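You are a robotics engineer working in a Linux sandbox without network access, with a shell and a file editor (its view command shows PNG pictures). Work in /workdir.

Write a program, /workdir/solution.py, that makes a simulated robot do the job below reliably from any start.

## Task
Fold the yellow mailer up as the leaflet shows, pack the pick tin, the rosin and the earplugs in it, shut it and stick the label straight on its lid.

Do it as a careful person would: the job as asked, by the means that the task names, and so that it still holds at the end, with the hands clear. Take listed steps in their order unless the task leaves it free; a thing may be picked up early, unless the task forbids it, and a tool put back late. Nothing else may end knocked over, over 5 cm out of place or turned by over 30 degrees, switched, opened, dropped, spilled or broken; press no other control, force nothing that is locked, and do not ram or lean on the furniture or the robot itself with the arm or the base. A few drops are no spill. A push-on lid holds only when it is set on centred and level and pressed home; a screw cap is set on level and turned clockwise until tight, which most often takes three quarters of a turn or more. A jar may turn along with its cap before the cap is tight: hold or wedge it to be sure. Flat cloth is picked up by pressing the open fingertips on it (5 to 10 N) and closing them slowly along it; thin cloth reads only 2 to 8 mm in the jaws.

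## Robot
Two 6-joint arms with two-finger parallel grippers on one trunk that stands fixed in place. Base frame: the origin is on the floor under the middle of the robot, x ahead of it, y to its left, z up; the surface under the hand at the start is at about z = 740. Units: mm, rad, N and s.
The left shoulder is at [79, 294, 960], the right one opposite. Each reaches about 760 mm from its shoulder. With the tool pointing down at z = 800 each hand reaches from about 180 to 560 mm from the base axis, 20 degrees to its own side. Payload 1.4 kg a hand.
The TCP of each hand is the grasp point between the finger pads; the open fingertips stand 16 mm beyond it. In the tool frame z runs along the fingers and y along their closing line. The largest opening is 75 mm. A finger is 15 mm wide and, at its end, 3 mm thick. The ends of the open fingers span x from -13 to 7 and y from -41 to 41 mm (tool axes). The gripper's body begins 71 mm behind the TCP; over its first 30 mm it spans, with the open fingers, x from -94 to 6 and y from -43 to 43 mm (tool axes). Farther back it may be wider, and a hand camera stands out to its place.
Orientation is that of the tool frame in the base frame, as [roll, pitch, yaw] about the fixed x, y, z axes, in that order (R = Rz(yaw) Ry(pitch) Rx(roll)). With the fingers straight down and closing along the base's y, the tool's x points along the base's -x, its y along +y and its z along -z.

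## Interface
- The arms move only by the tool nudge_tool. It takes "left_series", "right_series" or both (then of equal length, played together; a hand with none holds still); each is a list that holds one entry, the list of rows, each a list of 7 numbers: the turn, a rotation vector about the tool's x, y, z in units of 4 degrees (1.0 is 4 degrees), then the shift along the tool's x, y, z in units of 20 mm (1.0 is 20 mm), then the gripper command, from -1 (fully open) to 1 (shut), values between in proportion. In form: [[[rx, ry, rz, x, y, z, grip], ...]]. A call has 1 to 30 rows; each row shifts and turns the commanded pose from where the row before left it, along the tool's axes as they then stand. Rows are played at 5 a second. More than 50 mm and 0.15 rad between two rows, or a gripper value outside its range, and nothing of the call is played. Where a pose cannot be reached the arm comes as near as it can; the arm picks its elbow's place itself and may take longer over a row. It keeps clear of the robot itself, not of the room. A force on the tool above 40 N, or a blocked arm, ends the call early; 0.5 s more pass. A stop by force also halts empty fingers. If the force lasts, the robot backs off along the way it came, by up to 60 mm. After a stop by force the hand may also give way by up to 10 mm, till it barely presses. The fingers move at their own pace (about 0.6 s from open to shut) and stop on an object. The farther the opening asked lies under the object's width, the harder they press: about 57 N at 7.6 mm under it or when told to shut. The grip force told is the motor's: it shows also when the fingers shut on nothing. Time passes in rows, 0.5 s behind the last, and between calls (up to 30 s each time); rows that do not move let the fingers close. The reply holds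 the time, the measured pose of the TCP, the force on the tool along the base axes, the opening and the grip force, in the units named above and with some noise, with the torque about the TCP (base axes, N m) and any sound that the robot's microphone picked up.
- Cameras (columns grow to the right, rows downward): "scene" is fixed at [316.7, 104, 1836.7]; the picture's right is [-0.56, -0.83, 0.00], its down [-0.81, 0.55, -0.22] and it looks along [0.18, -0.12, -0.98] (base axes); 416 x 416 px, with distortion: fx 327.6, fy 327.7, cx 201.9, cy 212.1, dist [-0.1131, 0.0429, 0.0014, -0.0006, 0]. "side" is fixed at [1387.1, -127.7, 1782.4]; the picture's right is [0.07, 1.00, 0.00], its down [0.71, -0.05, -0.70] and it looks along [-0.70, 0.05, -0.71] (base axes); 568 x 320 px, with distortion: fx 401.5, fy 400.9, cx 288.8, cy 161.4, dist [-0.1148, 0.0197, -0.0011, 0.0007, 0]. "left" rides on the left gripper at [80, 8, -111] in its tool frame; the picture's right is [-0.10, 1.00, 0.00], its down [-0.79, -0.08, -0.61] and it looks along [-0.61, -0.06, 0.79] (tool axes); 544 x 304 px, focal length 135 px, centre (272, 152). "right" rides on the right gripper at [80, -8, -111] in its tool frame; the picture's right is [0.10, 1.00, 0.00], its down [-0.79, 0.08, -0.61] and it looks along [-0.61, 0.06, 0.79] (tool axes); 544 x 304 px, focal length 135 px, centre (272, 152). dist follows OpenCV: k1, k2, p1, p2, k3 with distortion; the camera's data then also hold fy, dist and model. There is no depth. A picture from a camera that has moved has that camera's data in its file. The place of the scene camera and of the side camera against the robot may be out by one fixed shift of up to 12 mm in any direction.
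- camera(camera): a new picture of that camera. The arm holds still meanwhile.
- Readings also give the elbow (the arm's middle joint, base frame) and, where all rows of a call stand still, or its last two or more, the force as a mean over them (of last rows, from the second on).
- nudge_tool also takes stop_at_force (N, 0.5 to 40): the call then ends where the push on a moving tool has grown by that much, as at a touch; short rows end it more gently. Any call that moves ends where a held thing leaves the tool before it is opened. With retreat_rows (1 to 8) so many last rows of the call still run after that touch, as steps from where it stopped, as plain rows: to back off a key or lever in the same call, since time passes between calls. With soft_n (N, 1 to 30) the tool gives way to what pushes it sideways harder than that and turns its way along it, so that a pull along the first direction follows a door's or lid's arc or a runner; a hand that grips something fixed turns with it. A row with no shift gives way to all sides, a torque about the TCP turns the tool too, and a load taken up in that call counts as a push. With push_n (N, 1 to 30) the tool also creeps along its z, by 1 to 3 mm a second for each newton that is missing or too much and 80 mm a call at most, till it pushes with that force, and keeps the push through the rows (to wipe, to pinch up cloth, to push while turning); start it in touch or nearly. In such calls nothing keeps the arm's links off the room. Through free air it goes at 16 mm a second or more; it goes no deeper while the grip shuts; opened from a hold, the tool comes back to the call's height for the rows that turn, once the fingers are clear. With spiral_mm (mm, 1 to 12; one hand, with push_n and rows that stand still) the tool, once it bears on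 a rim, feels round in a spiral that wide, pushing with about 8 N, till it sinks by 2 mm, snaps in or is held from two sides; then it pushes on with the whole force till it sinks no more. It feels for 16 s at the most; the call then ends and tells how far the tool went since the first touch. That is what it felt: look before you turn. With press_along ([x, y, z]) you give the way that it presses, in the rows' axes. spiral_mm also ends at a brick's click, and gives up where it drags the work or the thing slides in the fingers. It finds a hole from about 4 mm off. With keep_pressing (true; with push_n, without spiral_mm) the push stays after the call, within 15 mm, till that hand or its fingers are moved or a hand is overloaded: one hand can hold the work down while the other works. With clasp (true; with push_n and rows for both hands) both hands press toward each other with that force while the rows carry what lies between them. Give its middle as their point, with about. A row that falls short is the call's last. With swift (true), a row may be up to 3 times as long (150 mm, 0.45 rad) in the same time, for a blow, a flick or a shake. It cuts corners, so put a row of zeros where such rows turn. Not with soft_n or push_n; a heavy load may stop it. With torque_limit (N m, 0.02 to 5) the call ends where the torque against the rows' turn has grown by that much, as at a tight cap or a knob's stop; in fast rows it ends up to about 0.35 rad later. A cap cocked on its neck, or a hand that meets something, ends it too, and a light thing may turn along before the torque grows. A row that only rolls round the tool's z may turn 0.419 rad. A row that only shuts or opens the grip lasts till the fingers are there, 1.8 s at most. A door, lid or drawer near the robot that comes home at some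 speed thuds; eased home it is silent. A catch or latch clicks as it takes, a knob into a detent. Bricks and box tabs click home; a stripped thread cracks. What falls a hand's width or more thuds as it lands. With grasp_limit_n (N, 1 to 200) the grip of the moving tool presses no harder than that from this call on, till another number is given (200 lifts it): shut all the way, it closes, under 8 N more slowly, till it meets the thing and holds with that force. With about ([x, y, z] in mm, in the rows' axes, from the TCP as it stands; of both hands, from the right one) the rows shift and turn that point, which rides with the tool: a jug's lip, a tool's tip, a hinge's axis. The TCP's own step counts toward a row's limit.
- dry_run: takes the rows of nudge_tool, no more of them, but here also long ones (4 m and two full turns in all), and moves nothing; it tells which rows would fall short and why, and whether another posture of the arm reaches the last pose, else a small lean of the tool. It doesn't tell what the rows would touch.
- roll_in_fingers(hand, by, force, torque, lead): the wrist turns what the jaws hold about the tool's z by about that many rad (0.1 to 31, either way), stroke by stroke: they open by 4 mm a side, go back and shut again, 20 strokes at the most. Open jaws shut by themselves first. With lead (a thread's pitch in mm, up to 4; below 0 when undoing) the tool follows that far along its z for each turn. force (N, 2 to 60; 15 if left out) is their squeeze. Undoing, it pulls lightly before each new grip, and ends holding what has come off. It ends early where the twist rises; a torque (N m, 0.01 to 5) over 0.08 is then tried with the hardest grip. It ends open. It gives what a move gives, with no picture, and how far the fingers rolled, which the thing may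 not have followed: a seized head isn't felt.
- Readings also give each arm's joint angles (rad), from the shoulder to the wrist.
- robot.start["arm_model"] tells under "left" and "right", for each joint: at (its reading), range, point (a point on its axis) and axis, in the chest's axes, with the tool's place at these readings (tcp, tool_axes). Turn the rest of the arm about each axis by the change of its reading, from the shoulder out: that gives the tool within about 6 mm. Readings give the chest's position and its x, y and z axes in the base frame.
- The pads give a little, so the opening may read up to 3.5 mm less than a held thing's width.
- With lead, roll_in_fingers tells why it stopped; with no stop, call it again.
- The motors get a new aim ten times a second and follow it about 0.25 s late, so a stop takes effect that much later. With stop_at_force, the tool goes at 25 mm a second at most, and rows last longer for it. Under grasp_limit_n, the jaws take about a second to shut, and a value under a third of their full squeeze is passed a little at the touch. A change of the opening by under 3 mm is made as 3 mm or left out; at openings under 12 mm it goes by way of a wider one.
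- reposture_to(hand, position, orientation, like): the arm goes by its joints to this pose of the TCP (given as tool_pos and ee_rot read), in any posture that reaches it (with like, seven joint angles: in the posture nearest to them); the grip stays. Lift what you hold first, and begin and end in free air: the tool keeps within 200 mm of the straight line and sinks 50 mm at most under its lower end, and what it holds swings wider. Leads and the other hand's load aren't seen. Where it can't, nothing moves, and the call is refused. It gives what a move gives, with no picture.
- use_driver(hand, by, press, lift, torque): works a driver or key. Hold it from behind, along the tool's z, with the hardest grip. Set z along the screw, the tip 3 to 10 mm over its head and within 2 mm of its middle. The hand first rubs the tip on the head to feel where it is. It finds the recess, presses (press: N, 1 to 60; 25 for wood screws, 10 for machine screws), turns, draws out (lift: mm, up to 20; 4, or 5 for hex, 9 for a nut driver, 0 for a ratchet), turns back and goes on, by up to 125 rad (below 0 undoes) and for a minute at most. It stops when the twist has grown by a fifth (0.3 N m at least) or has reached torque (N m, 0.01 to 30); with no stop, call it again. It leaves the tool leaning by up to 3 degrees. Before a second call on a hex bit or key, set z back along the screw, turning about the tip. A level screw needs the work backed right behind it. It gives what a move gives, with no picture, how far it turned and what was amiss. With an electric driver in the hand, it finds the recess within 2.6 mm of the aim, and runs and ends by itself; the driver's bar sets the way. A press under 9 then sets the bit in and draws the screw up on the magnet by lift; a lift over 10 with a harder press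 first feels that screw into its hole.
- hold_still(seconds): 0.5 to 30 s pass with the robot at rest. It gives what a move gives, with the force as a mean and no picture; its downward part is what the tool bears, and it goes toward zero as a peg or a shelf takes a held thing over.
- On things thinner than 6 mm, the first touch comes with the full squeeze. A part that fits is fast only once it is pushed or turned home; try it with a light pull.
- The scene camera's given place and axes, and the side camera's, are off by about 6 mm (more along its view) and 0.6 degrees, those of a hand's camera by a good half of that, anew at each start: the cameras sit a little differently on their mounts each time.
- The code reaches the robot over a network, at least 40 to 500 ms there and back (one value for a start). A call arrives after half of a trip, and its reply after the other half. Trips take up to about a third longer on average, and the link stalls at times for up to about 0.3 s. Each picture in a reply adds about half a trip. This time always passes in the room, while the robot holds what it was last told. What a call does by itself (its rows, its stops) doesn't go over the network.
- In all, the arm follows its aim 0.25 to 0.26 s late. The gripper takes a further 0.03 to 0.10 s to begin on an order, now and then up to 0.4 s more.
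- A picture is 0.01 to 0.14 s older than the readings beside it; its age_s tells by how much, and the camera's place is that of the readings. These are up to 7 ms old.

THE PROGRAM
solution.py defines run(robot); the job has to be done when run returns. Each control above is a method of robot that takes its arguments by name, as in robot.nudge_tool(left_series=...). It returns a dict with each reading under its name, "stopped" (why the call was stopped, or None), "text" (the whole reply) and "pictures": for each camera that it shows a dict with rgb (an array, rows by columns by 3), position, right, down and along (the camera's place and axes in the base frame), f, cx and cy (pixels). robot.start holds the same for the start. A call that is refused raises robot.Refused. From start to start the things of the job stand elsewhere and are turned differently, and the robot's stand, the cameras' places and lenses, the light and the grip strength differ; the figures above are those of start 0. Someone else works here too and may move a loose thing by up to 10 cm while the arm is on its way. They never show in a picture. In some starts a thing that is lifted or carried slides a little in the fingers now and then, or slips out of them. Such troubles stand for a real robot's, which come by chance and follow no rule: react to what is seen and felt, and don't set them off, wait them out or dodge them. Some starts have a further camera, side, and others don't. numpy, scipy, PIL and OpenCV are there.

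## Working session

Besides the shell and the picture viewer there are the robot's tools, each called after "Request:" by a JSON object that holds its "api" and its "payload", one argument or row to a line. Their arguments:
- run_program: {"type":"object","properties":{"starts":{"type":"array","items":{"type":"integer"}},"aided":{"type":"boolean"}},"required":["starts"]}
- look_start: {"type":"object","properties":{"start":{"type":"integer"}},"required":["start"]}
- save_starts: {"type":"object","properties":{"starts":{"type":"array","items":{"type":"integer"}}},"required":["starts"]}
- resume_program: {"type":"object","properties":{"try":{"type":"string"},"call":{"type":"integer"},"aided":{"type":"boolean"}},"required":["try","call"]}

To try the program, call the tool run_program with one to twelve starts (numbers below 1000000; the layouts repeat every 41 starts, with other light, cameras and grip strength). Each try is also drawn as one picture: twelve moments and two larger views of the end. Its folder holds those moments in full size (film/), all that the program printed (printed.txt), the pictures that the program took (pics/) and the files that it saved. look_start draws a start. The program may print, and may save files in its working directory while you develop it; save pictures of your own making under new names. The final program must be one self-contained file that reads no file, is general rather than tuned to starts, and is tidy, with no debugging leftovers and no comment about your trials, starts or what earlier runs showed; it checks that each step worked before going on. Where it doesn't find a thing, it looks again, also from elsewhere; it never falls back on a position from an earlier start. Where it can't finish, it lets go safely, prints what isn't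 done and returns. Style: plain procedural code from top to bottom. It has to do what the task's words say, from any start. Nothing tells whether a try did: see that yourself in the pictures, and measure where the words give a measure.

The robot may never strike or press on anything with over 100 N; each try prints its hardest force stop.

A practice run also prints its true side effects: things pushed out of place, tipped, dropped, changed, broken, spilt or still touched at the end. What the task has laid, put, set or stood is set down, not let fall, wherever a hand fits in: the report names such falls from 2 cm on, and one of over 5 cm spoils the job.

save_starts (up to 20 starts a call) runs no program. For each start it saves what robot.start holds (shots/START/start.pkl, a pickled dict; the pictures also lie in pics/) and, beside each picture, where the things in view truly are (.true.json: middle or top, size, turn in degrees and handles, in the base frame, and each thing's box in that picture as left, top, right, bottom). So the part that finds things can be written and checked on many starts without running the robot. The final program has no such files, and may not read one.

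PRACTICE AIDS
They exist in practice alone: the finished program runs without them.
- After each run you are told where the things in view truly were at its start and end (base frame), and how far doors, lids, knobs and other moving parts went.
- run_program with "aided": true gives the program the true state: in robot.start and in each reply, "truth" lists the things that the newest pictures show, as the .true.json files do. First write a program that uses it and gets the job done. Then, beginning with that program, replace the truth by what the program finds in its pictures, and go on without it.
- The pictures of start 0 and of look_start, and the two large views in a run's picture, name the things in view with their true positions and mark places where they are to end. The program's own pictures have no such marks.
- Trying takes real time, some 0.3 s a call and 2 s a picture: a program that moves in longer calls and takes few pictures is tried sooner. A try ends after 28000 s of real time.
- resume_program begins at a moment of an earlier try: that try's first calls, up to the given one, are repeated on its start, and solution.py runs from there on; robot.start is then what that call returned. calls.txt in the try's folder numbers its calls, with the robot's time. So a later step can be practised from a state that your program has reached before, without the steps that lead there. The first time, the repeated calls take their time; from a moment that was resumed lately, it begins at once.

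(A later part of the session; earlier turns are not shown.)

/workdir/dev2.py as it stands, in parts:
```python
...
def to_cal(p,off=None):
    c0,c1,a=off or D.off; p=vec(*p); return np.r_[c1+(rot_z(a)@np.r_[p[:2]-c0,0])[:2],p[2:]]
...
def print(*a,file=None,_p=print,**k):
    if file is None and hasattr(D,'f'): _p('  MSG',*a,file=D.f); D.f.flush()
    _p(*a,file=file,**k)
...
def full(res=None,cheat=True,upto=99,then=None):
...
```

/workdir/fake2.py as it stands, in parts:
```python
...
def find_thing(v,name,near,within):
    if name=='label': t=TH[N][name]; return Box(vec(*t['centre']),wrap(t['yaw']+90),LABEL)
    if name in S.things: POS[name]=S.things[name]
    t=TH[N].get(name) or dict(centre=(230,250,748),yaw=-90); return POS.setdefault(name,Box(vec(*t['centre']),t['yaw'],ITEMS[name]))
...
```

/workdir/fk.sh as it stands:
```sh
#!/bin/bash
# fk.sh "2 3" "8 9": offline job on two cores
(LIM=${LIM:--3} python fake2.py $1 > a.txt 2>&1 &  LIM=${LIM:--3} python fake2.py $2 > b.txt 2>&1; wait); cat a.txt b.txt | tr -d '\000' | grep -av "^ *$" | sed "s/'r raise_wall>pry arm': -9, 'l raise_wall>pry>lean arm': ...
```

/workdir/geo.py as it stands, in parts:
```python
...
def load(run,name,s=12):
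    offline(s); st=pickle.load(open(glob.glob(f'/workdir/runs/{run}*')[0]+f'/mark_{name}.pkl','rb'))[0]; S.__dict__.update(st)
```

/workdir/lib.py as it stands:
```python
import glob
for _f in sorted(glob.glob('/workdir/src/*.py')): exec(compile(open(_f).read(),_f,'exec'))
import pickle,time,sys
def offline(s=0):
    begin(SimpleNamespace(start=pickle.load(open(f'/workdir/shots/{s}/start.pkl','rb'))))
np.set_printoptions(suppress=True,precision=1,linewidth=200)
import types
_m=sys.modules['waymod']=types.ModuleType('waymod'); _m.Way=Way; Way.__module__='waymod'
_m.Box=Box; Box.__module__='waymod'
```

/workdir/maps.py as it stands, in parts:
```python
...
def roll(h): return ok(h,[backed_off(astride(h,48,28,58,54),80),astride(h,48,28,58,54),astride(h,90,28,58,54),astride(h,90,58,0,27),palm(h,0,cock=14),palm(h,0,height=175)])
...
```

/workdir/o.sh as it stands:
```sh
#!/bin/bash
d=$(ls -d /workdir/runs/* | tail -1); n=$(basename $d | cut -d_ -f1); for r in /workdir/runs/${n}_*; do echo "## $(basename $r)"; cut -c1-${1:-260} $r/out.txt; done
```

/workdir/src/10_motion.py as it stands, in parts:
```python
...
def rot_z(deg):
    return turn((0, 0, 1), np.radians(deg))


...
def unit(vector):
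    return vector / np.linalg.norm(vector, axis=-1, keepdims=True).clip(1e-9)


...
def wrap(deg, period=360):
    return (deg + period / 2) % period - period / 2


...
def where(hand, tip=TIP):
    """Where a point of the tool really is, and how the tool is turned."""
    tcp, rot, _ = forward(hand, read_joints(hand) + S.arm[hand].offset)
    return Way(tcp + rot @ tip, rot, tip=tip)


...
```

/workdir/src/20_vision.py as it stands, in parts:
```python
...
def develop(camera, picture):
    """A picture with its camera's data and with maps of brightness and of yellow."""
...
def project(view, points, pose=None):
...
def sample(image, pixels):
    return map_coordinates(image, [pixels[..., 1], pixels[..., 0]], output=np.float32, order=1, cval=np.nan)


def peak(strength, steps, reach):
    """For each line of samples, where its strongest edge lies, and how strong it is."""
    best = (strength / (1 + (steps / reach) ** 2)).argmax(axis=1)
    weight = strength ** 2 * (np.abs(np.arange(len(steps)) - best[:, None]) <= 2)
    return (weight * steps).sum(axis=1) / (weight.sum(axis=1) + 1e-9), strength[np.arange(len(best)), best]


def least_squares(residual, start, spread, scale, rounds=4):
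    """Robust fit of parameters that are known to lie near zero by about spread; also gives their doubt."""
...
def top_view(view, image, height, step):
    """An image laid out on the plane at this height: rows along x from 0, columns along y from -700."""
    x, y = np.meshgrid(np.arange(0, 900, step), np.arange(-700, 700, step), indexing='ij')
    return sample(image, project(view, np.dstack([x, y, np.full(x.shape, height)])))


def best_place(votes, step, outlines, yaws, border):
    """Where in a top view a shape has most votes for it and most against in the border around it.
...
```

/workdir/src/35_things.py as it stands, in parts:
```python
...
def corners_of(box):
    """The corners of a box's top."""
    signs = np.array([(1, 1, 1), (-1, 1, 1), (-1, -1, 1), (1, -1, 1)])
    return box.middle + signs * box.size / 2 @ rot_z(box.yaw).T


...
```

```bash
cd /workdir; ./o.sh 230
```

```text
## 079_start0
cal [436.2, -44.4, 15.3] off [4.2, 0.6] -0.7
== 38 t76 r70 surveyed
   saw label [407.0, -424.0] yaw -7 err [-0.8, -4.3] 0.9
   saw rosin [542.0, 292.0] yaw 54 err [-8.8, 4.8] -1.8
   saw earplugs [421.0, 306.0] yaw 83 err [-8.4, 1.0] -0.0
FAILED GiveUp('the pick tin was not found') prepare:10>make_room:35>seek_item:38>seek:59>seek:33
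end call 63 t 105 real 98 cpu 3
## 079_start12
cal [344.1, -2.7, 0.6] off [10.1, -3.7] -0.4
== 38 t82 r74 surveyed
   saw label [340.0, -370.0] yaw -12 err [-9.3, -4.0] 0.2
   saw rosin [478.0, 371.0] yaw -80 err [-3.5, 1.4] 0.2
   saw earplugs [386.0, 347.0] yaw 81 err [-0.7, 0.5] -1.8
   saw pick tin [271.0, 359.0] yaw 71 err [-1.8, 0.9] -0.5
   T (344,-3,0.6)   | err x-3
== 111 t172 r161 stage raise_walls
== 111 t172 r161 raising the back wall
   T (347,22,10.6)   | err 
   T (347,22,10.6) LBE47  | err LBE-8
   T (341,15,10.6) back82 LBE7 LW-15  | err LW+15
== 168 t290 r335 raising the front wall
   T (386,23,17.6) back82 LBE7 LW-15  | err 
   T (386,23,17.6) back79 LBE7 LW-15 RFE44  | err RFE-12
  ! 207 raise_wall:245>pinch:220>travel:126  ["right hand out of reach, approached as far as the arm can: row 16 (row 16: the arm would meet the robot's body; short by 8.0 mm and 0.052 rad)"]
  MSG raising the front wall: a pose was out of reach
   T (386,23,17.6) back79 LBE7 LW-15 RFE44  | err front-6
== 215 t374 r453 raising the front wall
  ! 216 raise_wall:245>pinch:220>travel:126  ["right hand out of reach, approached as far as the arm can: row 16 (row 16: the arm would meet the robot's body; short by 8.0 mm and 0.052 rad)"]
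  MSG raising the front wall: a pose was out of reach
   T (386,23,17.6) back79 LBE7 LW-15 RFE44  | err x-3 front-7
== 224 t389 r467 raising the front wall
  ! 225 raise_wall:245>pinch:220>travel:126  ["right hand out of reach, approached as far as the arm can: row 16 (row 16: the arm would meet the robot's body; short by 8.0 mm and 0.052 rad)"]
  MSG raising the front wall: a pose was out of reach
   T (386,23,17.6) back79 LBE7 LW-15 RFE44  | err front-7
== 233 t404 r479 raising the front wall
  ! 234 raise_wall:245>pinch:220>travel:126  ["right hand out of reach, approached as far as the arm can: row 16 (row 16: the arm would meet the robot's body; short by 9.0 mm and 0.052 rad)"]
  MSG raising the front wall: a pose was out of reach
   T (386,23,17.6) back79 LBE7 LW-15 RFE44  | err front-8
== 242 t418 r491 raising the front wall
  ! 243 raise_wall:245>pinch:220>travel:126  ["right hand out of reach, approached as far as the arm can: row 16 (row 16: the arm would meet the robot's body; short by 8.0 mm and 0.052 rad)"]
  MSG raising the front wall: a pose was out of reach
  ! 246 withdraw:73  ["right hand out of reach, approached as far as the arm can: row 1 (row 1: the arm would meet the robot's body; short by 9.0 mm and 0.017 rad)"]
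   T (386,23,17.6) back79 LBE7 LW-15 RFE44  | err front-8
FAILED GiveUp('raising the front wall') raise_walls:16>achieve:64>achieve:88
end call 251 t 432 real 505 cpu 7
## 079_start14
cal [417.9, -159.1, -20.4] off [1.9, 4.9] 0.6
== 36 t77 r70 surveyed
   saw label [402.0, -471.0] yaw -1 err [-1.4, -2.8] 0.6
   saw rosin [522.0, 286.0] yaw 15 err [-0.6, 3.9] -0.9
   saw earplugs [424.0, 211.0] yaw -84 err [-1.5, 2.1] -0.1
FAILED GiveUp('the pick tin was not found') prepare:10>make_room:35>seek_item:38>seek:59>seek:33
end call 65 t 116 real 106 cpu 3
## 079_start2
cal [442.9, -18.2, -0.1] off [-4.1, -3.2] -0.1
== 38 t83 r77 surveyed
   saw label [418.0, -369.0] yaw -8 err [-2.0, -2.1] -0.5
   saw rosin [575.0, 301.0] yaw 39 err [-2.4, 3.2] -0.7
   saw earplugs [484.0, 324.0] yaw -78 err [2.7, -1.1] -0.6
   saw pick tin [378.0, 336.0] yaw 89 err [0.6, 0.6] -0.4
FAILED GiveUp('the pick tin was not found') prepare:10>make_room:45>seek_item:38>seek:59>seek:33
end call 120 t 192 real 185 cpu 4
## 079_start26
cal [432.2, -26.1, -33.3] off [-11.8, -6.1] -0.3
== 38 t75 r64 surveyed
   saw label [445.0, -300.0] yaw -29 err [-3.1, 1.7] -0.4
   saw rosin [550.0, 384.0] yaw -25 err [-9.0, 5.8] -0.7
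   saw earplugs [461.0, 279.0] yaw 87 err [-3.5, -0.3] -1.2
   saw pick tin [350.0, 302.0] yaw -79 err [-9.2, 11.6] -1.8
   T (432,-26,-33.3)   | err 
== 125 t176 r163 stage raise_walls
== 125 t176 r163 raising the back wall
   T (401,91,8.7)   | err x-13 y+3 yaw+9
   T (390,96,18.7)   | err 
   T (390,96,18.7) LBE47  | err 
   T (375,95,14.7) back81 LBE12 LW-14  | err LW+14
== 198 t313 r373 raising the front wall
   T (379,95,23.7) back81 LBE12 LW-14  | err 
   T (379,95,23.7) back79 LBE12 LW-14 RFE42  | err 
   T (383,94,24.7) front85 back78 LBE12 LW-14  | err 
== 252 t420 r528 stage fold_ears
== 252 t420 r528 folding in the left back ear
   T (399,97,7.7) front85 back78 LBE12 LW-14  | err 
   T (399,97,7.7) front84 back67 LBE83 LW-14  | err 
== 280 t480 r614 folding in the left front ear
   T (408,93,2.7) front85 back67 LFE14 LBE83 LW-14  | err front-10 LFE+73
== 295 t524 r675 folding in the left front ear
   T (409,93,2.7) front78 back67 LFE89 LBE83 LW-14  | err 
== 310 t566 r735 folding in the right back ear
  ! 315 fold_ear:287>bend_over:266 stopped in row 2 (right hand): the force on the tool passed its limit at 40 N (the reading []
  MSG folding in the right back ear: stopped in row 2 (right hand): the force on the tool passed its limit at 40 N (the readings are from after the stop); the commanded pose is now the measured one
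  ! 320 withdraw:73 stopped in row 6 (right hand): the force on the tool passed its limit at 40 N (the reading []
   T (401,105,2.7) front78 back67 LFE88 LBE83 LW-14  | err y+3
== 326 t596 r775 folding in the right back ear
   T (401,105,2.7) front78 back62 LFE88 LBE83 LW-14 RBE85  | err y+3
== 341 t639 r829 folding in the right front ear
   T (401,105,2.7) front77 back62 LFE88 LBE83 LW-14 RFE86 RBE85  | err y+3
== 356 t684 r887 straightening the back wall
   T (403,105,1.7) front77 back81 LFE88 LBE83 LW-13 RFE86 RBE85  | err 
== 369 t713 r921 straightening the front wall
   T (403,105,1.7) front85 back81 LFE88 LBE83 LW-13 RFE86 RBE85  | err front-8
== 382 t743 r958 stage fold_sides
== 382 t743 r958 folding the left side
   T (403,106,1.7) front85 back81 LFE88 LBE83 LW-13 LI52 RFE86 RBE85  | err 
== 409 t792 r1025 folding the left side
   T (404,106,1.7) front85 back80 LFE89 LBE83 LW-13 LO48 LI38 RFE86 RBE85  | err 
== 431 t837 r1089 folding the left side
   T (405,106,1.7) front85 back82 LFE89 LBE83 LW-13 LO51 LR42 LI71 RFE86 RBE85  | err y+5 LO+12 LR+48 LI+15
== 481 t942 r1263 folding the left side
  ! 496 fold_side:381>latch:363  ['heard: click, click']
   T (404,105,1.7) front88 back87 LFE90 LBE90 LW-13 LO90 LR90 LI90 RFE85 RBE85  | err y+5 LBE-6
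== 508 t1001 r1363 folding the right side
   T (358,120,-2.3) front88 back87 lid-7 LFE90 LBE90 LW-13 LO90 LR90 LI90 RFE85 RBE85 RI12  | err x+52 y+4 yaw+3 RI+11
== 534 t1050 r1444 folding the right side
   T (403,96,2.7) front88 back88 LFE90 LBE90 LW-13 LO90 LR88 LI91 RFE85 RBE85 RI12  | err y+5 lid-7
   T (358,111,-1.3) front88 back87 lid-7 LFE90 LBE90 LW-13 LO90 LR88 LI91 RFE85 RBE85 RR8 RI52  | err x+48 y+6 yaw+4 lid+6
== 566 t1108 r1530 folding the right side
   T (407,97,1.7) front88 back88 LFE90 LBE90 LW-13 LO90 LR87 LI92 RFE85 RBE85 RR8 RI51  | err y+5 lid-7
  ! 591 fold_side:383>lift_side:331  ['right hand out of reach, approached as far as the arm can: row 18 (row 18: the arm would meet the other arm; short by 4.0 mm and 0.017 rad)']
  MSG folding the right side: a pose was out of reach
  ! 593 withdraw:73  ['left hand out of reach, approached as far as the arm can: row 1 (row 1: the arm would meet the other arm; short by 8.0 mm and 0.0 rad)']
  ! 595 observe:13>travel:126 stopped in row 2 (left hand): the force on the tool passed its limit at 40 N (the readings ['left hand out of reach, approached as far as the arm can: row 1 (row 1: the arm would meet the other arm; s
FAILED Mishap('stopped in row 2 (left hand): the force on the tool passed its limit at 40 N (the readings are from after the stop); the commanded pose is now the measured one') fold_sides:30>achieve:64>achieve:86>observe:51>observ
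end call 596 t 1156 real 1605 cpu 18
## 079_start3
cal [470.9, -158.4, -21.0] off [6.9, 6.6] 1.0
== 34 t69 r59 surveyed
   saw label [468.0, -514.0] yaw -12 err [0.0, -4.4] 0.2
   saw rosin [589.0, 233.0] yaw 22 err [-4.1, 0.5] 0.2
   saw earplugs [483.0, 157.0] yaw -80 err [-3.8, -0.2] -0.6
   saw pick tin [381.0, 195.0] yaw -86 err [-2.7, -0.8] -0.9
   T (471,-158,-21.0)   | err y-3
== 138 t206 r194 stage raise_walls
== 138 t206 r194 raising the back wall
   T (435,-51,-3.0)   | err x-31 y+34 yaw+14
   T (405,-8,9.0)   | err 
   T (393,-5,14.0)   | err 
   T (393,-4,14.0) LBE47  | err 
   T (386,-10,11.0) back82 LBE10 LW-15  | err LW+15
== 225 t372 r447 raising the front wall
   T (397,-4,16.0) back82 LBE10 LW-15  | err 
   T (397,-4,16.0) back81 LBE10 LW-15 RFE40  | err 
   T (381,1,31.0) front83 back77 LBE10 LW-15  | err x+21 y+11 yaw-11 front-9 RFE+16
== 285 t486 r614 stage fold_ears
== 285 t486 r614 folding in the left back ear
  ! 289 fold_ear:285>put_at:151>slide:101>press:43>together:34  ["left hand out of reach, approached as far as the arm can: row 4 (row 4: the arm would meet the robot's body; short by 5.0 mm and 0.017 rad)"]
  MSG folding in the left back ear: a pose was out of reach
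   T (381,0,31.0) front83 back77 LBE10 LW-15  | err x-3
== 298 t510 r638 folding in the left back ear
  ! 302 fold_ear:285>put_at:151>slide:101>press:43>together:34  ["left hand out of reach, approached as far as the arm can: row 2 (row 2: the arm would meet the robot's body; short by 3.0 mm and 0.0 rad)"]
  MSG folding in the left back ear: a pose was out of reach
   T (382,-3,31.0) front83 back77 LBE10 LW-15  | err x-3
== 311 t533 r665 folding in the left back ear
  ! 315 fold_ear:285>put_at:151>slide:101>press:43>together:34  ["left hand out of reach, approached as far as the arm can: row 3 (row 3: the arm would meet the robot's body; short by 4.0 mm and 0.0 rad)"]
  MSG folding in the left back ear: a pose was out of reach
  ! 318 withdraw:71  ["right hand out of reach, approached as far as the arm can: row 1 (row 1: the arm can't take that pose from this posture; short by 0.0 mm and 0.07 rad)"]
   T (375,-18,23.0) front80 back77 LBE10 LW-15  | err 
== 323 t554 r693 folding in the left back ear
  ! 327 fold_ear:285>put_at:151>slide:101>press:43>together:34 stopped in row 5 (right hand): the force on the tool passed its limit at 41 N (the reading []
  MSG folding in the left back ear: stopped in row 5 (right hand): the force on the tool passed its limit at 41 N (the readings are from after the stop); the commanded pose is now the measured one
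   T (375,-19,23.0) front80 back77 LBE10 LW-15  | err x-3
FAILED GiveUp('folding in the left back ear') fold_ears:23>achieve:64>achieve:88
end call 336 t 576 real 715 cpu 10
## 079_start5
cal [372.4, -96.6, -7.2] off [0.4, -1.6] -0.2
== 36 t70 r60 surveyed
   saw label [368.0, -476.0] yaw 13 err [-2.9, -5.2] -0.2
   saw rosin [495.0, 245.0] yaw -31 err [-3.7, 1.9] -0.7
   saw earplugs [363.0, 229.0] yaw -87 err [1.2, 0.2] -1.1
FAILED GiveUp('the pick tin was not found') prepare:10>make_room:35>seek_item:38>seek:59>seek:33
end call 73 t 114 real 101 cpu 3
## 079_start7
cal [439.6, -189.9, -19.0] off [-6.4, -0.9] -0.0
== 34 t80 r68 surveyed
   saw label [416.0, -529.0] yaw 6 err [-0.3, -3.5] -0.5
   saw rosin [540.0, 256.0] yaw -39 err [-2.9, 3.0] -1.4
   saw earplugs [432.0, 207.0] yaw 69 err [3.2, 14.1] -2.2
FAILED GiveUp('the pick tin was not found') prepare:10>make_room:35>seek_item:38>seek:59>seek:33
end call 69 t 134 real 116 cpu 3
```

```bash
cd /workdir
cat > /tmp/it.py <<'E'
exec(open('/workdir/dev2.py').read())
Ts=[]
for r in ('079_start0','079_start14','079_start5','079_start7','079_start2','079_start26'):
    L=pickle.load(open(f'/workdir/runs/{r}/log.pkl','rb')); es=[e for e in L if e['cam']=='left' and e['off'] is not None]
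    for e in (es[-6:-4] if r!='079_start26' else es[:4:2]):
        S.reading=e['reading']; S.arm=e['arm']; v=develop(e['cam'],e['pic']); im=e['pic']['rgb'].copy()
        t=e['truth'].get('pick tin'); c=to_cal(t['centre'],e['off'])
        b=find_thing([v],'pick tin',vec(*c[:2],740),60); print(r,e['n'],S.dbg,np.round(c),np.round(where('left').point))
        for u in project(v,corners_of(Box(c,t['yaw']+e['off'][2],ITEMS['pick tin']))): cv2.circle(im,tuple(int(x) for x in u),1,(0,255,255))
        Ts.append(im)
cv2.imwrite('/workdir/v/m.png',np.vstack([np.hstack(Ts[i:i+3]) for i in range(0,len(Ts),3)])[...,::-1])
E
python /tmp/it.py
```

```text
079_start0 53 (np.float32(0.083752096), np.float64(0.0)) [319. 263. 748.] [516. 300. 849.]
079_start0 55 (np.float32(0.8684423), np.float64(1.0)) [319. 263. 748.] [396. 428. 849.]
079_start14 55 (np.float32(0.6363636), np.float64(0.425)) [297. 268. 748.] [262. 321. 851.]
079_start14 57 (np.float32(0.0), np.float64(0.0)) [297. 268. 748.] [518. 299. 852.]
079_start5 63 (np.float32(0.66720384), np.float64(0.65)) [275. 214. 748.] [260. 318. 850.]
079_start5 65 (np.float32(0.61980546), np.float64(0.5)) [275. 214. 748.] [269. 217. 848.]
079_start7 59 (np.float32(0.5793714), np.float64(0.45)) [294. 224. 748.] [260. 320. 851.]
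079_start7 61 (np.float32(0.0), np.float64(0.0)) [294. 224. 748.] [520. 299. 849.]
079_start2 110 (np.float32(0.7139403), np.float64(0.6)) [325. 378. 748.] [324. 379. 850.]
079_start2 112 (np.float32(0.57575756), np.float64(0.7)) [325. 378. 748.] [260. 320. 850.]
079_start26 45 (np.float32(0.7239709), np.float64(0.4)) [359. 290. 748.] [381. 290. 850.]
079_start26 49 (np.float32(0.1356784), np.float64(0.0)) [359. 290. 748.] [519. 299. 850.]
```

View /workdir/v/m.png

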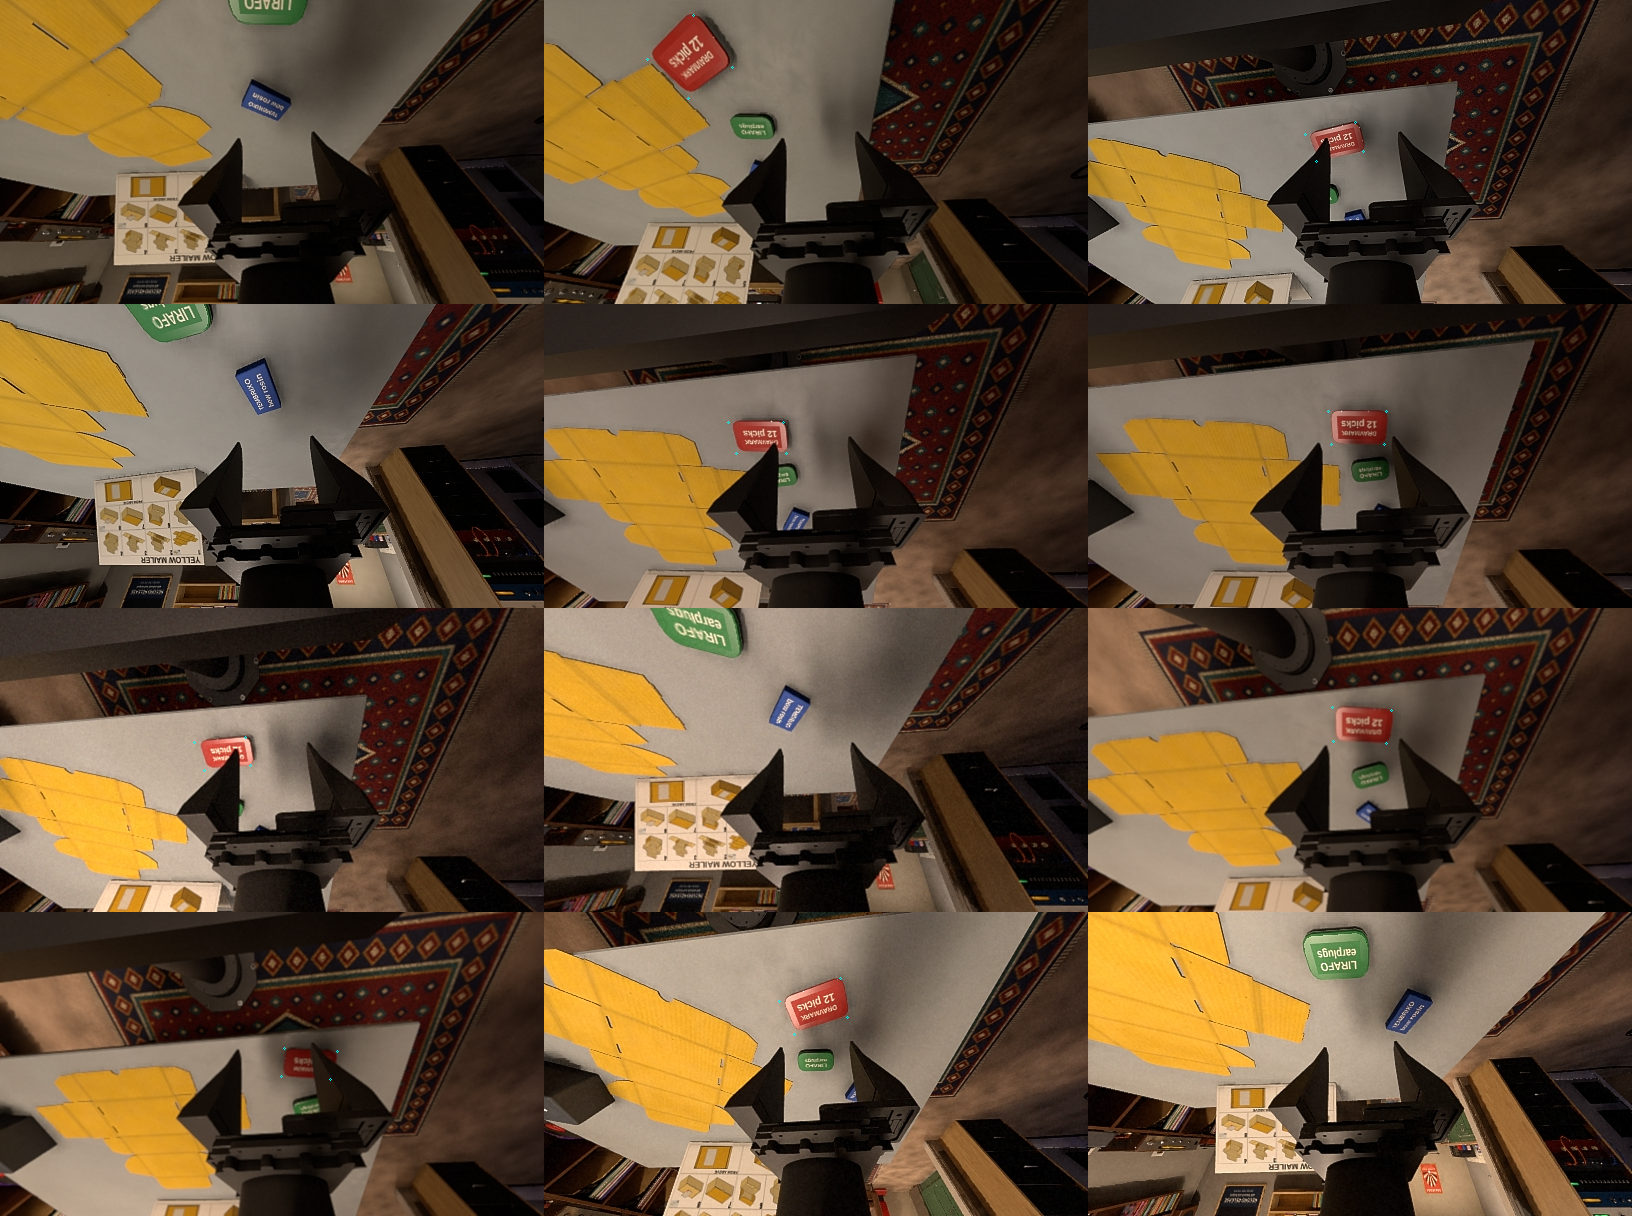

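```bash
cd /workdir; cat > /tmp/it2.py <<'E'
exec(open('/workdir/dev2.py').read())
Ts=[]
for r in sorted(glob.glob('/workdir/runs/079*')):
    L=pickle.load(open(f'{r}/log.pkl','rb')); es=[e for e in L if e['cam']=='left' and e['off'] is not None and e['by']=='look']
    for name in ITEMS:
        best=None
        for e in es:
            t=e['truth'].get(name)
            if not t or t['n']!=e['n']: continue
            S.reading=e['reading']; S.arm=e['arm']; v=develop(e['cam'],e['pic']); c=to_cal(t['centre'],e['off']); u=project(v,c)
            d=np.hypot(*(u-(262,90)))
            if best is None or d<best[0]: best=d,u,e
        d,u,e=best; k=3.5
        Ts.append(cv2.warpAffine(e['pic']['rgb'],np.float32([[k,0,135-k*u[0]],[0,k,105-k*u[1]]]),(270,210),flags=cv2.INTER_CUBIC))
cv2.imwrite('/workdir/v/m.png',np.vstack([np.hstack(Ts[i:i+6]) for i in range(0,len(Ts),6)])[...,::-1])
E
python /tmp/it2.py; python - <<'E'
import json,glob
for s in (0,5,7,14):
    for f in glob.glob(f'/workdir/shots/{s}/pics/*scene.true.json'):
        d=json.load(open(f)); d=d if isinstance(d,list) else d.get('things',d)
        print(s,[(t['name'],t.get('size')) for t in d if t['name'] in('rosin','earplugs','pick tin')])
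E
```

```text
0 [('pick tin', [95.0, 57.0, 16.0]), ('rosin', [72.0, 44.0, 16.0]), ('earplugs', [74.0, 46.0, 17.0])]
5 [('pick tin', [95.0, 57.0, 16.0]), ('rosin', [72.0, 44.0, 16.0]), ('earplugs', [74.0, 46.0, 17.0])]
7 [('pick tin', [95.0, 57.0, 16.0]), ('rosin', [72.0, 44.0, 16.0]), ('earplugs', [74.0, 46.0, 17.0])]
14 [('pick tin', [95.0, 57.0, 16.0]), ('rosin', [72.0, 44.0, 16.0]), ('earplugs', [74.0, 46.0, 17.0])]
```

View /workdir/v/m.png

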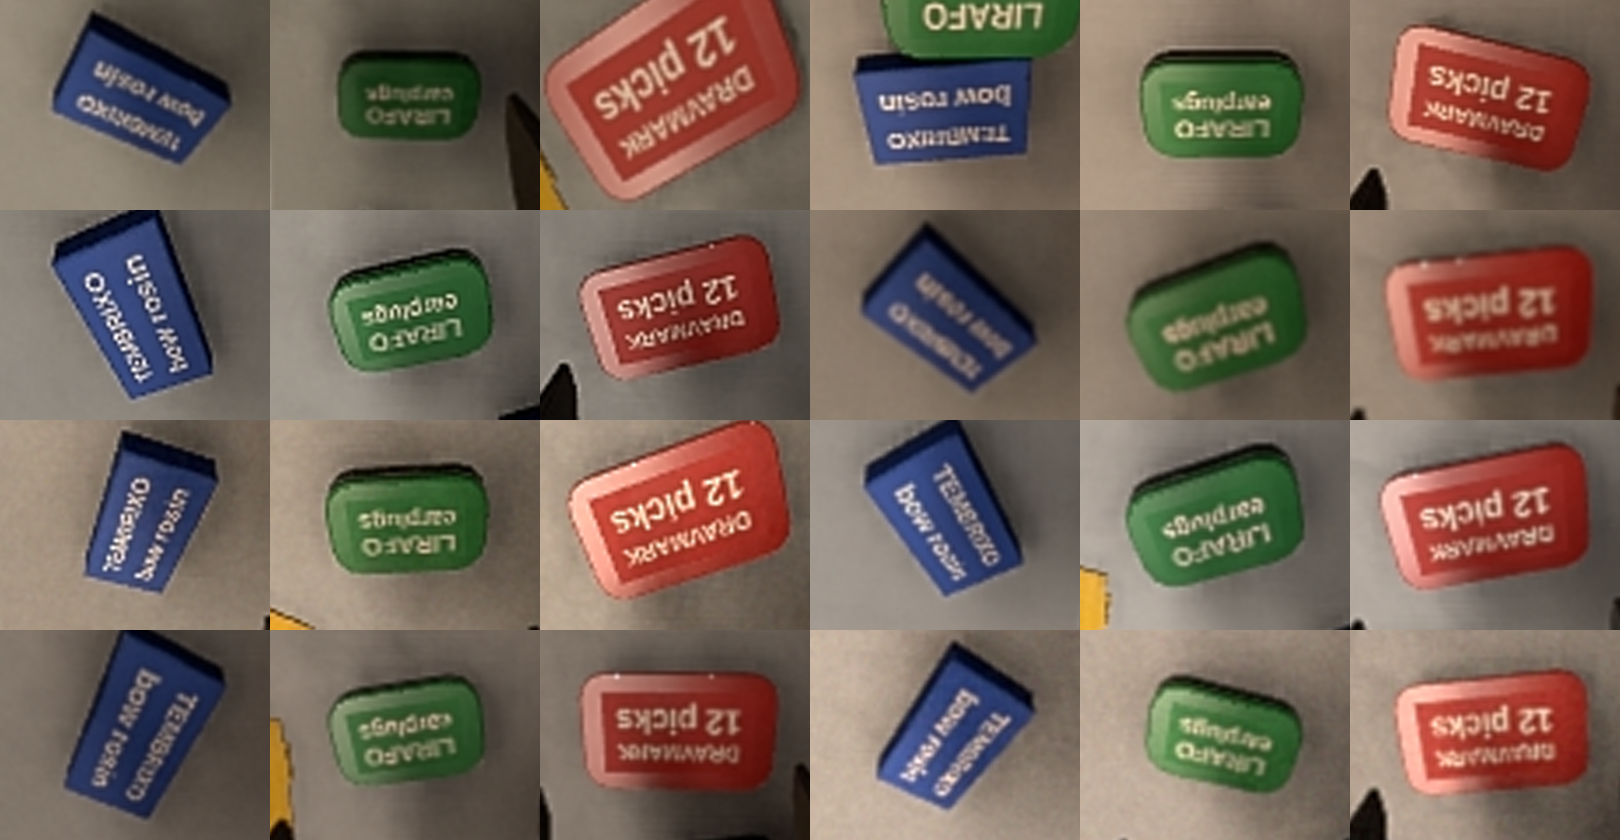

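```bash
cd /workdir; cat > src/35_things.py <<'E'


# ---------------------------------------------------------------- the things to pack and the label

ITEMS = {'rosin': (72, 44, 16), 'earplugs': (74, 46, 17), 'pick tin': (95, 57, 16)}
LABEL, FEEDER = (90, 64, 0), (124, 124, 76)
LABEL_HEIGHT = 75


def table_colour(view):
    x, y = np.meshgrid(np.arange(300, 600, 15), np.arange(-450, 450, 15))
    pixels = project(view, np.dstack([x, y, np.full(x.shape, TABLE)]))
    colours = np.dstack([sample(plane, pixels) for plane in np.moveaxis(view.rgb, 2, 0)]).reshape(-1, 3)
    grey = colours[colours.min(axis=1) > np.maximum(40, 0.65 * colours.max(axis=1))]
    return np.median(grey, axis=0) if len(grey) > 20 else vec(120, 115, 110)


def tint(view, name):
    """How much each pixel has of a thing's colour, from 0 to 1."""
    red, green, blue = np.moveaxis(view.rgb / table_colour(view), 2, 0)
    if name == 'label':
        return ((np.minimum(green, blue) - 1.0) / 0.4).clip(0, 1)
    own, rest = {'pick tin': (red, green + np.abs(green - blue)), 'earplugs': (green, np.maximum(red, blue)),
                 'rosin': (blue, np.maximum(red, green))}[name]
    return ((own - rest) / (own + 0.2) / 0.2).clip(0, 1)


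def corners_of(box):
    """The corners of a box's top."""
    signs = np.array([(1, 1, 1), (-1, 1, 1), (-1, -1, 1), (1, -1, 1)])
    return box.middle + signs * box.size / 2 @ rot_z(box.yaw).T


def fit_box(view, colour, box):
    """Fit a box's silhouette to the edges of its colour. Gives the fit and, for each of its four sides,
    the share of it that agrees."""
    def moved(change):
        return Box(box.middle + (*change[:2], 0), box.yaw + change[2], box.size)

    def edge_pixels(change, onward=0.0):
        corners, shares = corners_of(moved(change)), np.linspace(0.22, 0.78, 10)[:, None, None] + onward
        sides = np.roll(corners, -1, axis=0) - corners
        shown = (np.cross(sides, UP) * (view.place - corners)).sum(axis=1) > 0
        return project(view, (corners + shares * sides - np.outer(shown, UP) * box.size[2]).reshape(-1, 3))

    def residual(change):
        return (((edge_pixels(change) - pixels) * normals).sum(axis=1) + change[3]) * (strength > 0.35)

    change = np.zeros(4)
    for reach in (6, 4, 2.5, 2):
        pixels, steps = edge_pixels(change), np.arange(-reach - 1.5, reach + 1.6, 0.5)
        normals = unit(edge_pixels(change, 0.01) - pixels)[:, ::-1] * (1, -1)
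        normals *= np.sign(((pixels - pixels.mean(axis=0)) * normals).sum(axis=1))[:, None]
        amount = sample(colour, pixels[:, None] + normals[:, None] * (steps[:, None] + change[3]))
        shift, strength = peak(np.nan_to_num(amount[:, :-4] - amount[:, 4:]).clip(0), steps[2:-2], reach)
        pixels = pixels + normals * (shift[:, None] + change[3])
        change, _ = least_squares(residual, change, vec(10, 10, 10, 0.5), reach / 3, rounds=2)
    box = moved(change)
    return box._replace(yaw=wrap(box.yaw, 180)), ((strength > 0.35) & (np.abs(residual(change)) < 1.2)).reshape(-1, 4).mean(axis=0)


def find_thing(view, name, near, within):
    """Seek a thing within so far of a place on what it lies on. Gives its box, or None, and whether that is exact."""
    def outlines(yaw):
        return [corners_of(Box(np.zeros(3), yaw, size))]

    size, colour = LABEL if name == 'label' else ITEMS[name], tint(view, name)
    height = near[2] + size[2]
    has = cv2.morphologyEx((top_view(view, colour, height, 3) > 0.55).astype(np.uint8), cv2.MORPH_CLOSE, np.ones((6, 6)))
    bright = top_view(view, view.bright, height, 3) / table_colour(view)[:2].mean()
    votes = np.where(has, 1, -1.0 * (bright < 0.8 if name == 'label' else bright > 0.45))
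    rows, columns = np.indices(votes.shape)
    votes[np.hypot(3 * rows - near[0], 3 * columns - 700 - near[1]) > within + 60] = 0
    score, x, y, yaw = best_place(votes, 3, outlines, range(-90, 90, 6), 12)
    box, agree = fit_box(view, colour, Box(vec(x, y, height - size[2] / 2), yaw, size))
    S.dbg = score, agree
    return box if score > 0.55 else None, score > 0.65 and np.sort(agree)[1] > 0.55
E
cat > /tmp/it3.py <<'E'
exec(open('/workdir/dev2.py').read())
for r in sorted(glob.glob('/workdir/runs/079*')):
    L=pickle.load(open(f'{r}/log.pkl','rb')); es=[e for e in L if e['off'] is not None and e['by']=='look']
    for name in (*ITEMS,'label'):
        out=[]
        for e in es:
            t=e['truth'].get(name)
            if not t or t['n']!=e['n'] or (e['cam']=='right')!=(name=='label'): continue
            S.reading=e['reading']; S.arm=e['arm']; v=develop(e['cam'],e['pic']); c=to_cal(t['centre'],e['off']); u=project(v,c)
            if np.hypot(*(u-(262,85)))>45: continue
            b,ok=find_thing(v,name,vec(*c[:2],815 if name=='label' else 740),100)
            out.append(f"{S.dbg[0]:.2f}{'' if ok else '?'}/{np.sort(S.dbg[1])[1]:.1f}"+(f"({b.middle[0]-c[0]:.0f},{b.middle[1]-c[1]:.0f},{wrap(b.yaw-t['yaw']-e['off'][2]-90*(name=='label'),180):.0f})" if b else ''))
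        print(r[-7:],name[:5],' '.join(out[:9]),file=sys.stdout)
E
python /tmp/it3.py
```

```text
_start0 rosin 0.87?/0.0(-3,3,-0) 0.86?/0.0(-4,2,-0)
_start0 earpl 
_start0 pick  0.92?/0.0(-4,2,0) 0.91?/0.3(-6,1,0) 0.90?/0.0(-6,1,0) 0.91?/0.0(-5,1,-0) 0.92?/0.0(-4,2,0)
_start0 label 0.45?/0.0
start12 rosin 0.90?/0.5(2,2,-0) 0.85?/0.1(6,1,-5) 0.83?/0.1(6,0,-5) 0.84?/0.3(2,2,-0) 0.85?/0.4(1,-1,-1)
start12 earpl 0.86?/0.2(2,2,-1) 0.80?/0.2(4,1,1) 0.80?/0.4(2,3,0) 0.79?/0.0(4,0,-0) 0.87?/0.0(1,3,-0) 0.87?/0.0(3,3,0)
start12 pick  0.92/0.8(-2,2,-0) 0.93?/0.0(-3,1,-1) 0.94?/0.0(-2,1,-1) 0.93?/0.3(-2,2,0) 0.86?/0.0(-2,2,-1)
start12 label 
start14 rosin 0.89/1.0(0,4,-1) 0.90?/0.5(0,3,-1)
start14 earpl 0.87/0.7(1,3,-0)
start14 pick  0.85?/0.0(-0,5,-0) 0.88?/0.0(-1,5,-0) 0.87?/0.0(-1,5,-0) 0.91?/0.0(-3,3,-1)
start14 label 0.47?/0.4 0.67?/0.3(-1,-3,1)
_start2 rosin 0.83?/0.2(5,3,-0) 0.85?/0.5(6,-1,-1) 0.84?/0.0(4,-0,-0) 0.85?/0.0(4,0,-0) 0.83?/0.0(5,-1,-0) 0.83?/0.1(3,3,-0)
_start2 earpl 0.81?/0.5(5,4,-1) 0.85?/0.2(6,-0,-1) 0.83?/0.0(4,1,-1) 0.87/1.0(5,4,-0) 0.86/0.7(5,1,-1) 0.87/0.7(4,3,-1) 0.87/0.8(3,4,-0) 0.83?/0.1(2,3,1)
_start2 pick  0.82?/0.0(3,1,-0) 0.80?/0.2(2,0,-0) 0.80/0.9(2,1,-0) 0.92?/0.0(1,3,0) 0.90?/0.1(-1,3,-1) 0.90?/0.0(-1,4,-1) 0.90?/0.2(-1,3,-1) 0.90?/0.0(-1,4,-1) 0.90?/0.3(-1,3,-1)
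_start2 label 
start26 rosin 0.90?/0.0(-2,4,-1) 0.90/0.7(0,2,-1) 0.90/0.7(-1,3,-1) 0.90?/0.0(-2,2,-1) 0.89?/0.0(-0,5,0)
start26 earpl 0.84?/0.1(3,1,-0) 0.86?/0.0(0,1,-0) 0.86?/0.0(1,1,-0) 0.87?/0.1(1,1,-1) 0.87/0.8(-2,4,-1) 0.86?/0.0(-2,5,0)
start26 pick  0.90?/0.0(-4,3,-1) 0.90?/0.0(-3,3,-0) 0.90/0.7(-3,3,-1) 0.87?/0.0(-6,2,-0) 0.90?/0.4(-4,5,-0) 0.89?/0.0(-3,2,-0) 0.91/0.6(-4,1,-1) 0.89?/0.0(-7,4,-1) 0.91?/0.0(-6,5,-1)
start26 label 
_start3 rosin 0.85?/0.2(-2,-1,-0) 0.83?/0.0(-3,-1,0) 0.86?/0.0(-1,-0,0) 0.88?/0.0(-2,0,-0) 0.88?/0.1(-2,0,-0) 0.86?/0.3(-2,-1,-0) 0.88?/0.0(-3,2,0)
_start3 earpl 0.85?/0.1(-0,1,-1) 0.85/1.0(-0,1,-1) 0.86?/0.0(0,1,0) 0.85?/0.0(-1,1,-1) 0.87?/0.1(-2,2,-1) 0.87/0.8(-2,3,-0)
_start3 pick  0.91?/0.3(-2,-1,-1) 0.92?/0.0(-1,0,-0) 0.92?/0.3(-2,2,-1) 0.93?/0.0(-6,-0,0) 0.93?/0.3(-5,0,-0) 0.92?/0.5(-5,1,0) 0.89?/0.0(-5,0,0) 0.90?/0.0(-5,1,-0) 0.90?/0.0(-5,1,0)
_start3 label 0.49?/0.0
_start5 rosin 0.92?/0.0(-0,1,-0) 0.94?/0.0(-1,1,-1) 0.95?/0.0(-1,5,-0)
_start5 earpl 0.85?/0.0(-1,3,-1) 0.86?/0.0(-2,3,-1) 0.86?/0.3(-1,2,-1) 0.84?/0.3(-1,5,-1)
_start5 pick  0.90?/0.0(-1,3,-0) 0.83?/0.0(-1,2,-1)
_start5 label 0.26?/0.0 0.60?/0.9(-3,-5,-0)
_start7 rosin 0.89/0.7(3,2,-1) 0.91?/0.0(1,2,-1) 0.90?/0.0(2,2,-2)
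_start7 earpl 0.87?/0.0(2,4,-1) 0.86?/0.5(2,2,-2)
_start7 pick  0.91?/0.0(-0,4,-1)
_start7 label 0.52?/0.0
```

```bash
cd /workdir; cat > /tmp/it4.py <<'E'
exec(open('/workdir/dev2.py').read())
Ts=[]
for r in sorted(glob.glob('/workdir/runs/079*'))[:4]:
    L=pickle.load(open(f'{r}/log.pkl','rb')); es=[e for e in L if e['off'] is not None and e['by']=='look']
    for name in (*ITEMS,'label'):
        best=None
        for e in es:
            t=e['truth'].get(name)
            if not t or t['n']!=e['n'] or (e['cam']=='right')!=(name=='label'): continue
            S.reading=e['reading']; S.arm=e['arm']; v=develop(e['cam'],e['pic']); c=to_cal(t['centre'],e['off']); u=project(v,c)
            d=np.hypot(*(u-(262,90)))
            if best is None or d<best[0]: best=d,u,e,v,c
        d,u,e,v,c=best; k=3
        b,ok=find_thing(v,name,vec(*c[:2],815 if name=='label' else 740),100); print(name,S.dbg,table_colour(v),file=sys.stdout)
        M=np.float32([[k,0,100-k*u[0]],[0,k,100-k*u[1]]])
        for im in (e['pic']['rgb'],np.dstack([(255*tint(v,name)).astype('u1')]*3)):
            im=cv2.warpAffine(im,M,(200,200),flags=cv2.INTER_CUBIC)
            if b: cv2.polylines(im,[(project(v,corners_of(b))*k+M[:,2]).astype('i4')],True,(0,255,255))
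            Ts.append(im)
cv2.imwrite('/workdir/v/m.png',np.vstack([np.hstack(Ts[i:i+8]) for i in range(0,len(Ts),8)])[...,::-1])
E
python /tmp/it4.py
```

```text
rosin (np.float32(0.86859673), array([0., 0., 0., 0.])) [142.5 131.5 115.1]
earplugs (np.float32(0.76133645), array([0.5, 0.9, 0. , 0.4])) [127.1 117.3 101.7]
pick tin (np.float32(0.9031477), array([0., 1., 0., 1.])) [128.  117.9 102.9]
label (np.float32(0.44572368), array([0., 1., 0., 1.])) [155.3 138.4 115.8]
rosin (np.float32(0.8339921), array([0.1, 0. , 0.7, 0.4])) [169.9 150.1 130. ]
earplugs (np.float32(0.86634845), array([1. , 0. , 0.6, 0. ])) [177.2 156.1 135.2]
pick tin (np.float32(0.9298952), array([0.3, 0.3, 1. , 0. ])) [148.5 131.  112.8]
label (np.float32(0.74822974), array([0. , 0. , 0. , 0.8])) [164.  146.7 128.8]
rosin (np.float32(0.8954545), array([0.1, 1. , 0.5, 1. ])) [143.3 137.1 127.1]
earplugs (np.float32(0.8747017), array([1. , 0.1, 1. , 0.7])) [145.1 137.8 125.7]
pick tin (np.float32(0.90536016), array([0.5, 0. , 0. , 0. ])) [134.9 127.9 118.6]
label (np.float32(0.67245656), array([0.7, 0. , 0.6, 0.3])) [148.9 138.6 127. ]
rosin (np.float32(0.83073497), array([0. , 0.4, 0.1, 0.6])) [144.3 127.2 110.5]
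earplugs (np.float32(0.8585973), array([1. , 0.1, 1. , 0.7])) [143.5 126.4 111.2]
pick tin (np.float32(0.9204244), array([1. , 0. , 0. , 0.1])) [152.3 134.8 117.2]
label (np.float32(0.77138156), array([0.5, 0.8, 0.5, 1. ])) [161.9 142.3 125.1]
```

View /workdir/v/m.png

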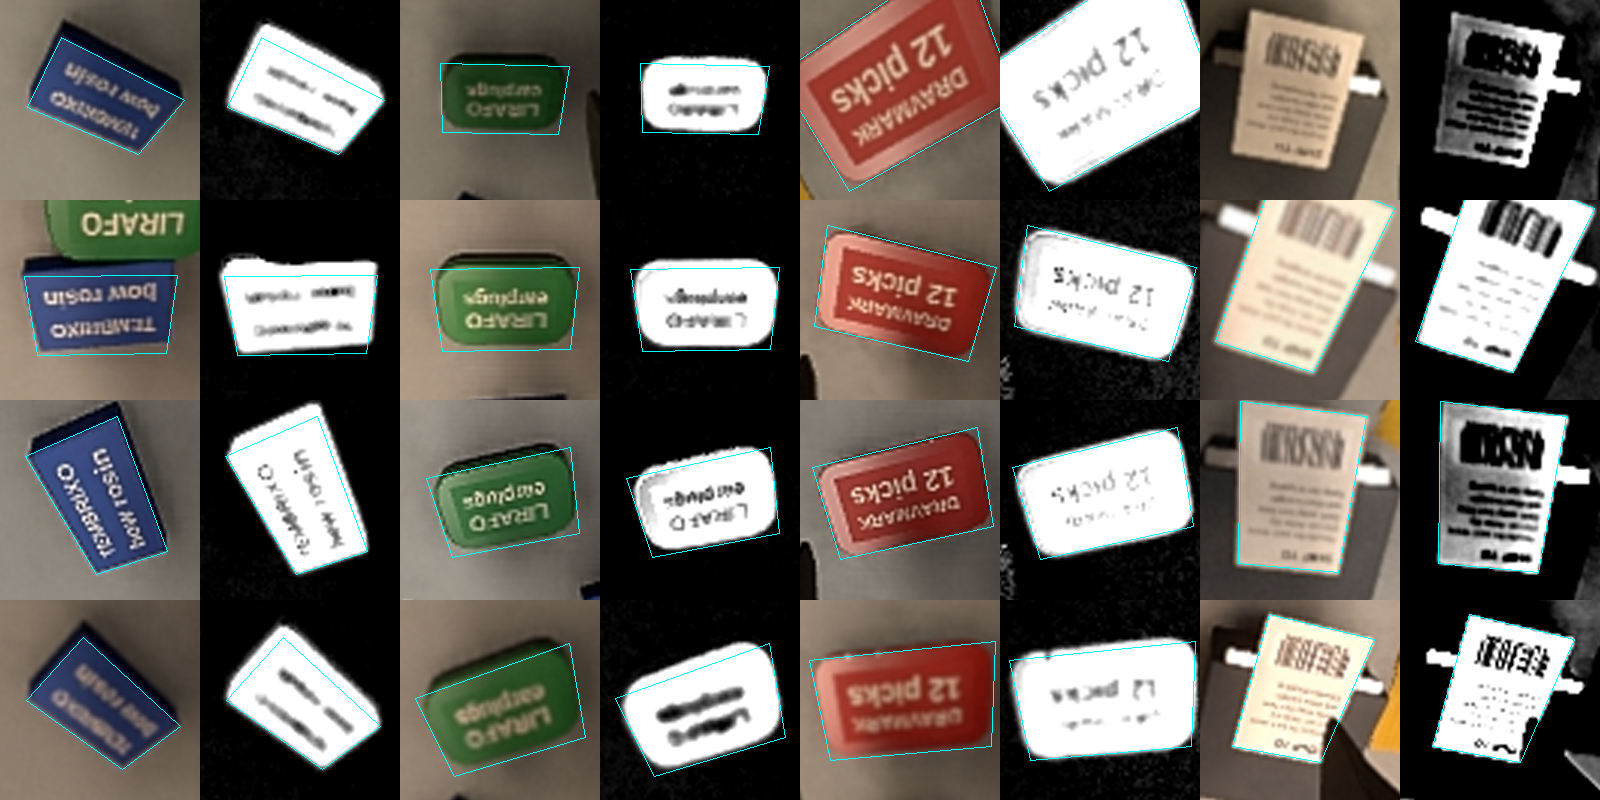

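```bash
cd /workdir; sed -i 's/^    box = moved(change)$/    box = moved(change); S.dbg2=change,residual(change).reshape(-1,4).mean(0),strength.reshape(-1,4).mean(0)/' src/35_things.py; sed -i 's/print(name,S.dbg,table_colour(v),file=sys.stdout)/print(name,S.dbg2,file=sys.stdout)/' /tmp/it4.py; python /tmp/it4.py
```

```text
rosin (array([ 2.1, -5.5,  0.9, -0.1]), array([-3. ,  2.1,  2.4, -1.8]), array([0.8, 0.8, 0.8, 0.8], dtype=float32))
earplugs (array([ 2.6, -1.9, -0.7, -0.6]), array([-1.2,  0.7,  1.6, -1.2]), array([0.9, 0.9, 0.9, 0.9], dtype=float32))
pick tin (array([-4.6, -1.7, -3.4,  0.7]), array([-3.7, -0.2,  5. , -0.2]), array([0.8, 0.9, 0.8, 0.8], dtype=float32))
label (array([-1.1, -3.4, -0.5, -0.1]), array([-1.4,  0.4,  0.4, -0.3]), array([0.8, 0.7, 0.3, 0.6], dtype=float32))
rosin (array([ 1.6, -3.6, -5.6,  0.1]), array([ 2.9, -2.7, -0.6,  1.5]), array([0.8, 0.9, 0.9, 0.8], dtype=float32))
earplugs (array([ 0.3, -3.6,  0.7, -0.7]), array([-0.1,  1.8,  1.1, -2.6]), array([1. , 0.8, 0.9, 0.9], dtype=float32))
pick tin (array([-2.6, -2. , -0.4,  0.7]), array([ 1.3,  1.3, -0.8, -1.9]), array([0.8, 0.7, 0.8, 0.8], dtype=float32))
label (array([-2.4, -2.4, -0.1,  0.1]), array([-1.2,  1.5,  1.5, -1.1]), array([0.8, 0.8, 0.8, 1. ], dtype=float32))
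rosin (array([ 0.5, -2.4, -3.1,  0. ]), array([-1.7,  0.2,  1.3,  0.1]), array([0.9, 0.9, 0.8, 0.9], dtype=float32))
earplugs (array([ 0.7, -2.5, -0.5, -0.6]), array([ 0.7, -1.9, -0. ,  1.2]), array([0.9, 0.9, 0.9, 0.9], dtype=float32))
pick tin (array([-2.2, -4. ,  1.7,  0.6]), array([-1.3, -2.4,  1.7,  1.8]), array([0.9, 0.9, 0.9, 0.8], dtype=float32))
label (array([-2.8, -1.9, -0.5,  0.1]), array([-0.8,  2.1,  1. , -1.4]), array([0.8, 0.9, 0.4, 0.9], dtype=float32))
rosin (array([ 1. , -4.6,  4.6,  0.1]), array([-2.7,  1.4,  2. , -1.1]), array([0.7, 0.8, 0.8, 0.8], dtype=float32))
earplugs (array([ 0.7, -2.8,  0.2, -0.6]), array([ 0.7, -2.4,  0.2,  1.3]), array([0.8, 0.8, 0.9, 0.7], dtype=float32))
pick tin (array([-2.2, -2.9, -0.1,  0.6]), array([-0.8, -2.2,  1.7,  1.3]), array([0.7, 0.8, 0.8, 0.7], dtype=float32))
label (array([-1.8, -1.9, -1.1,  0.2]), array([-0.5,  0.9,  0.9, -0.7]), array([0.7, 1. , 0.8, 1. ], dtype=float32))
```

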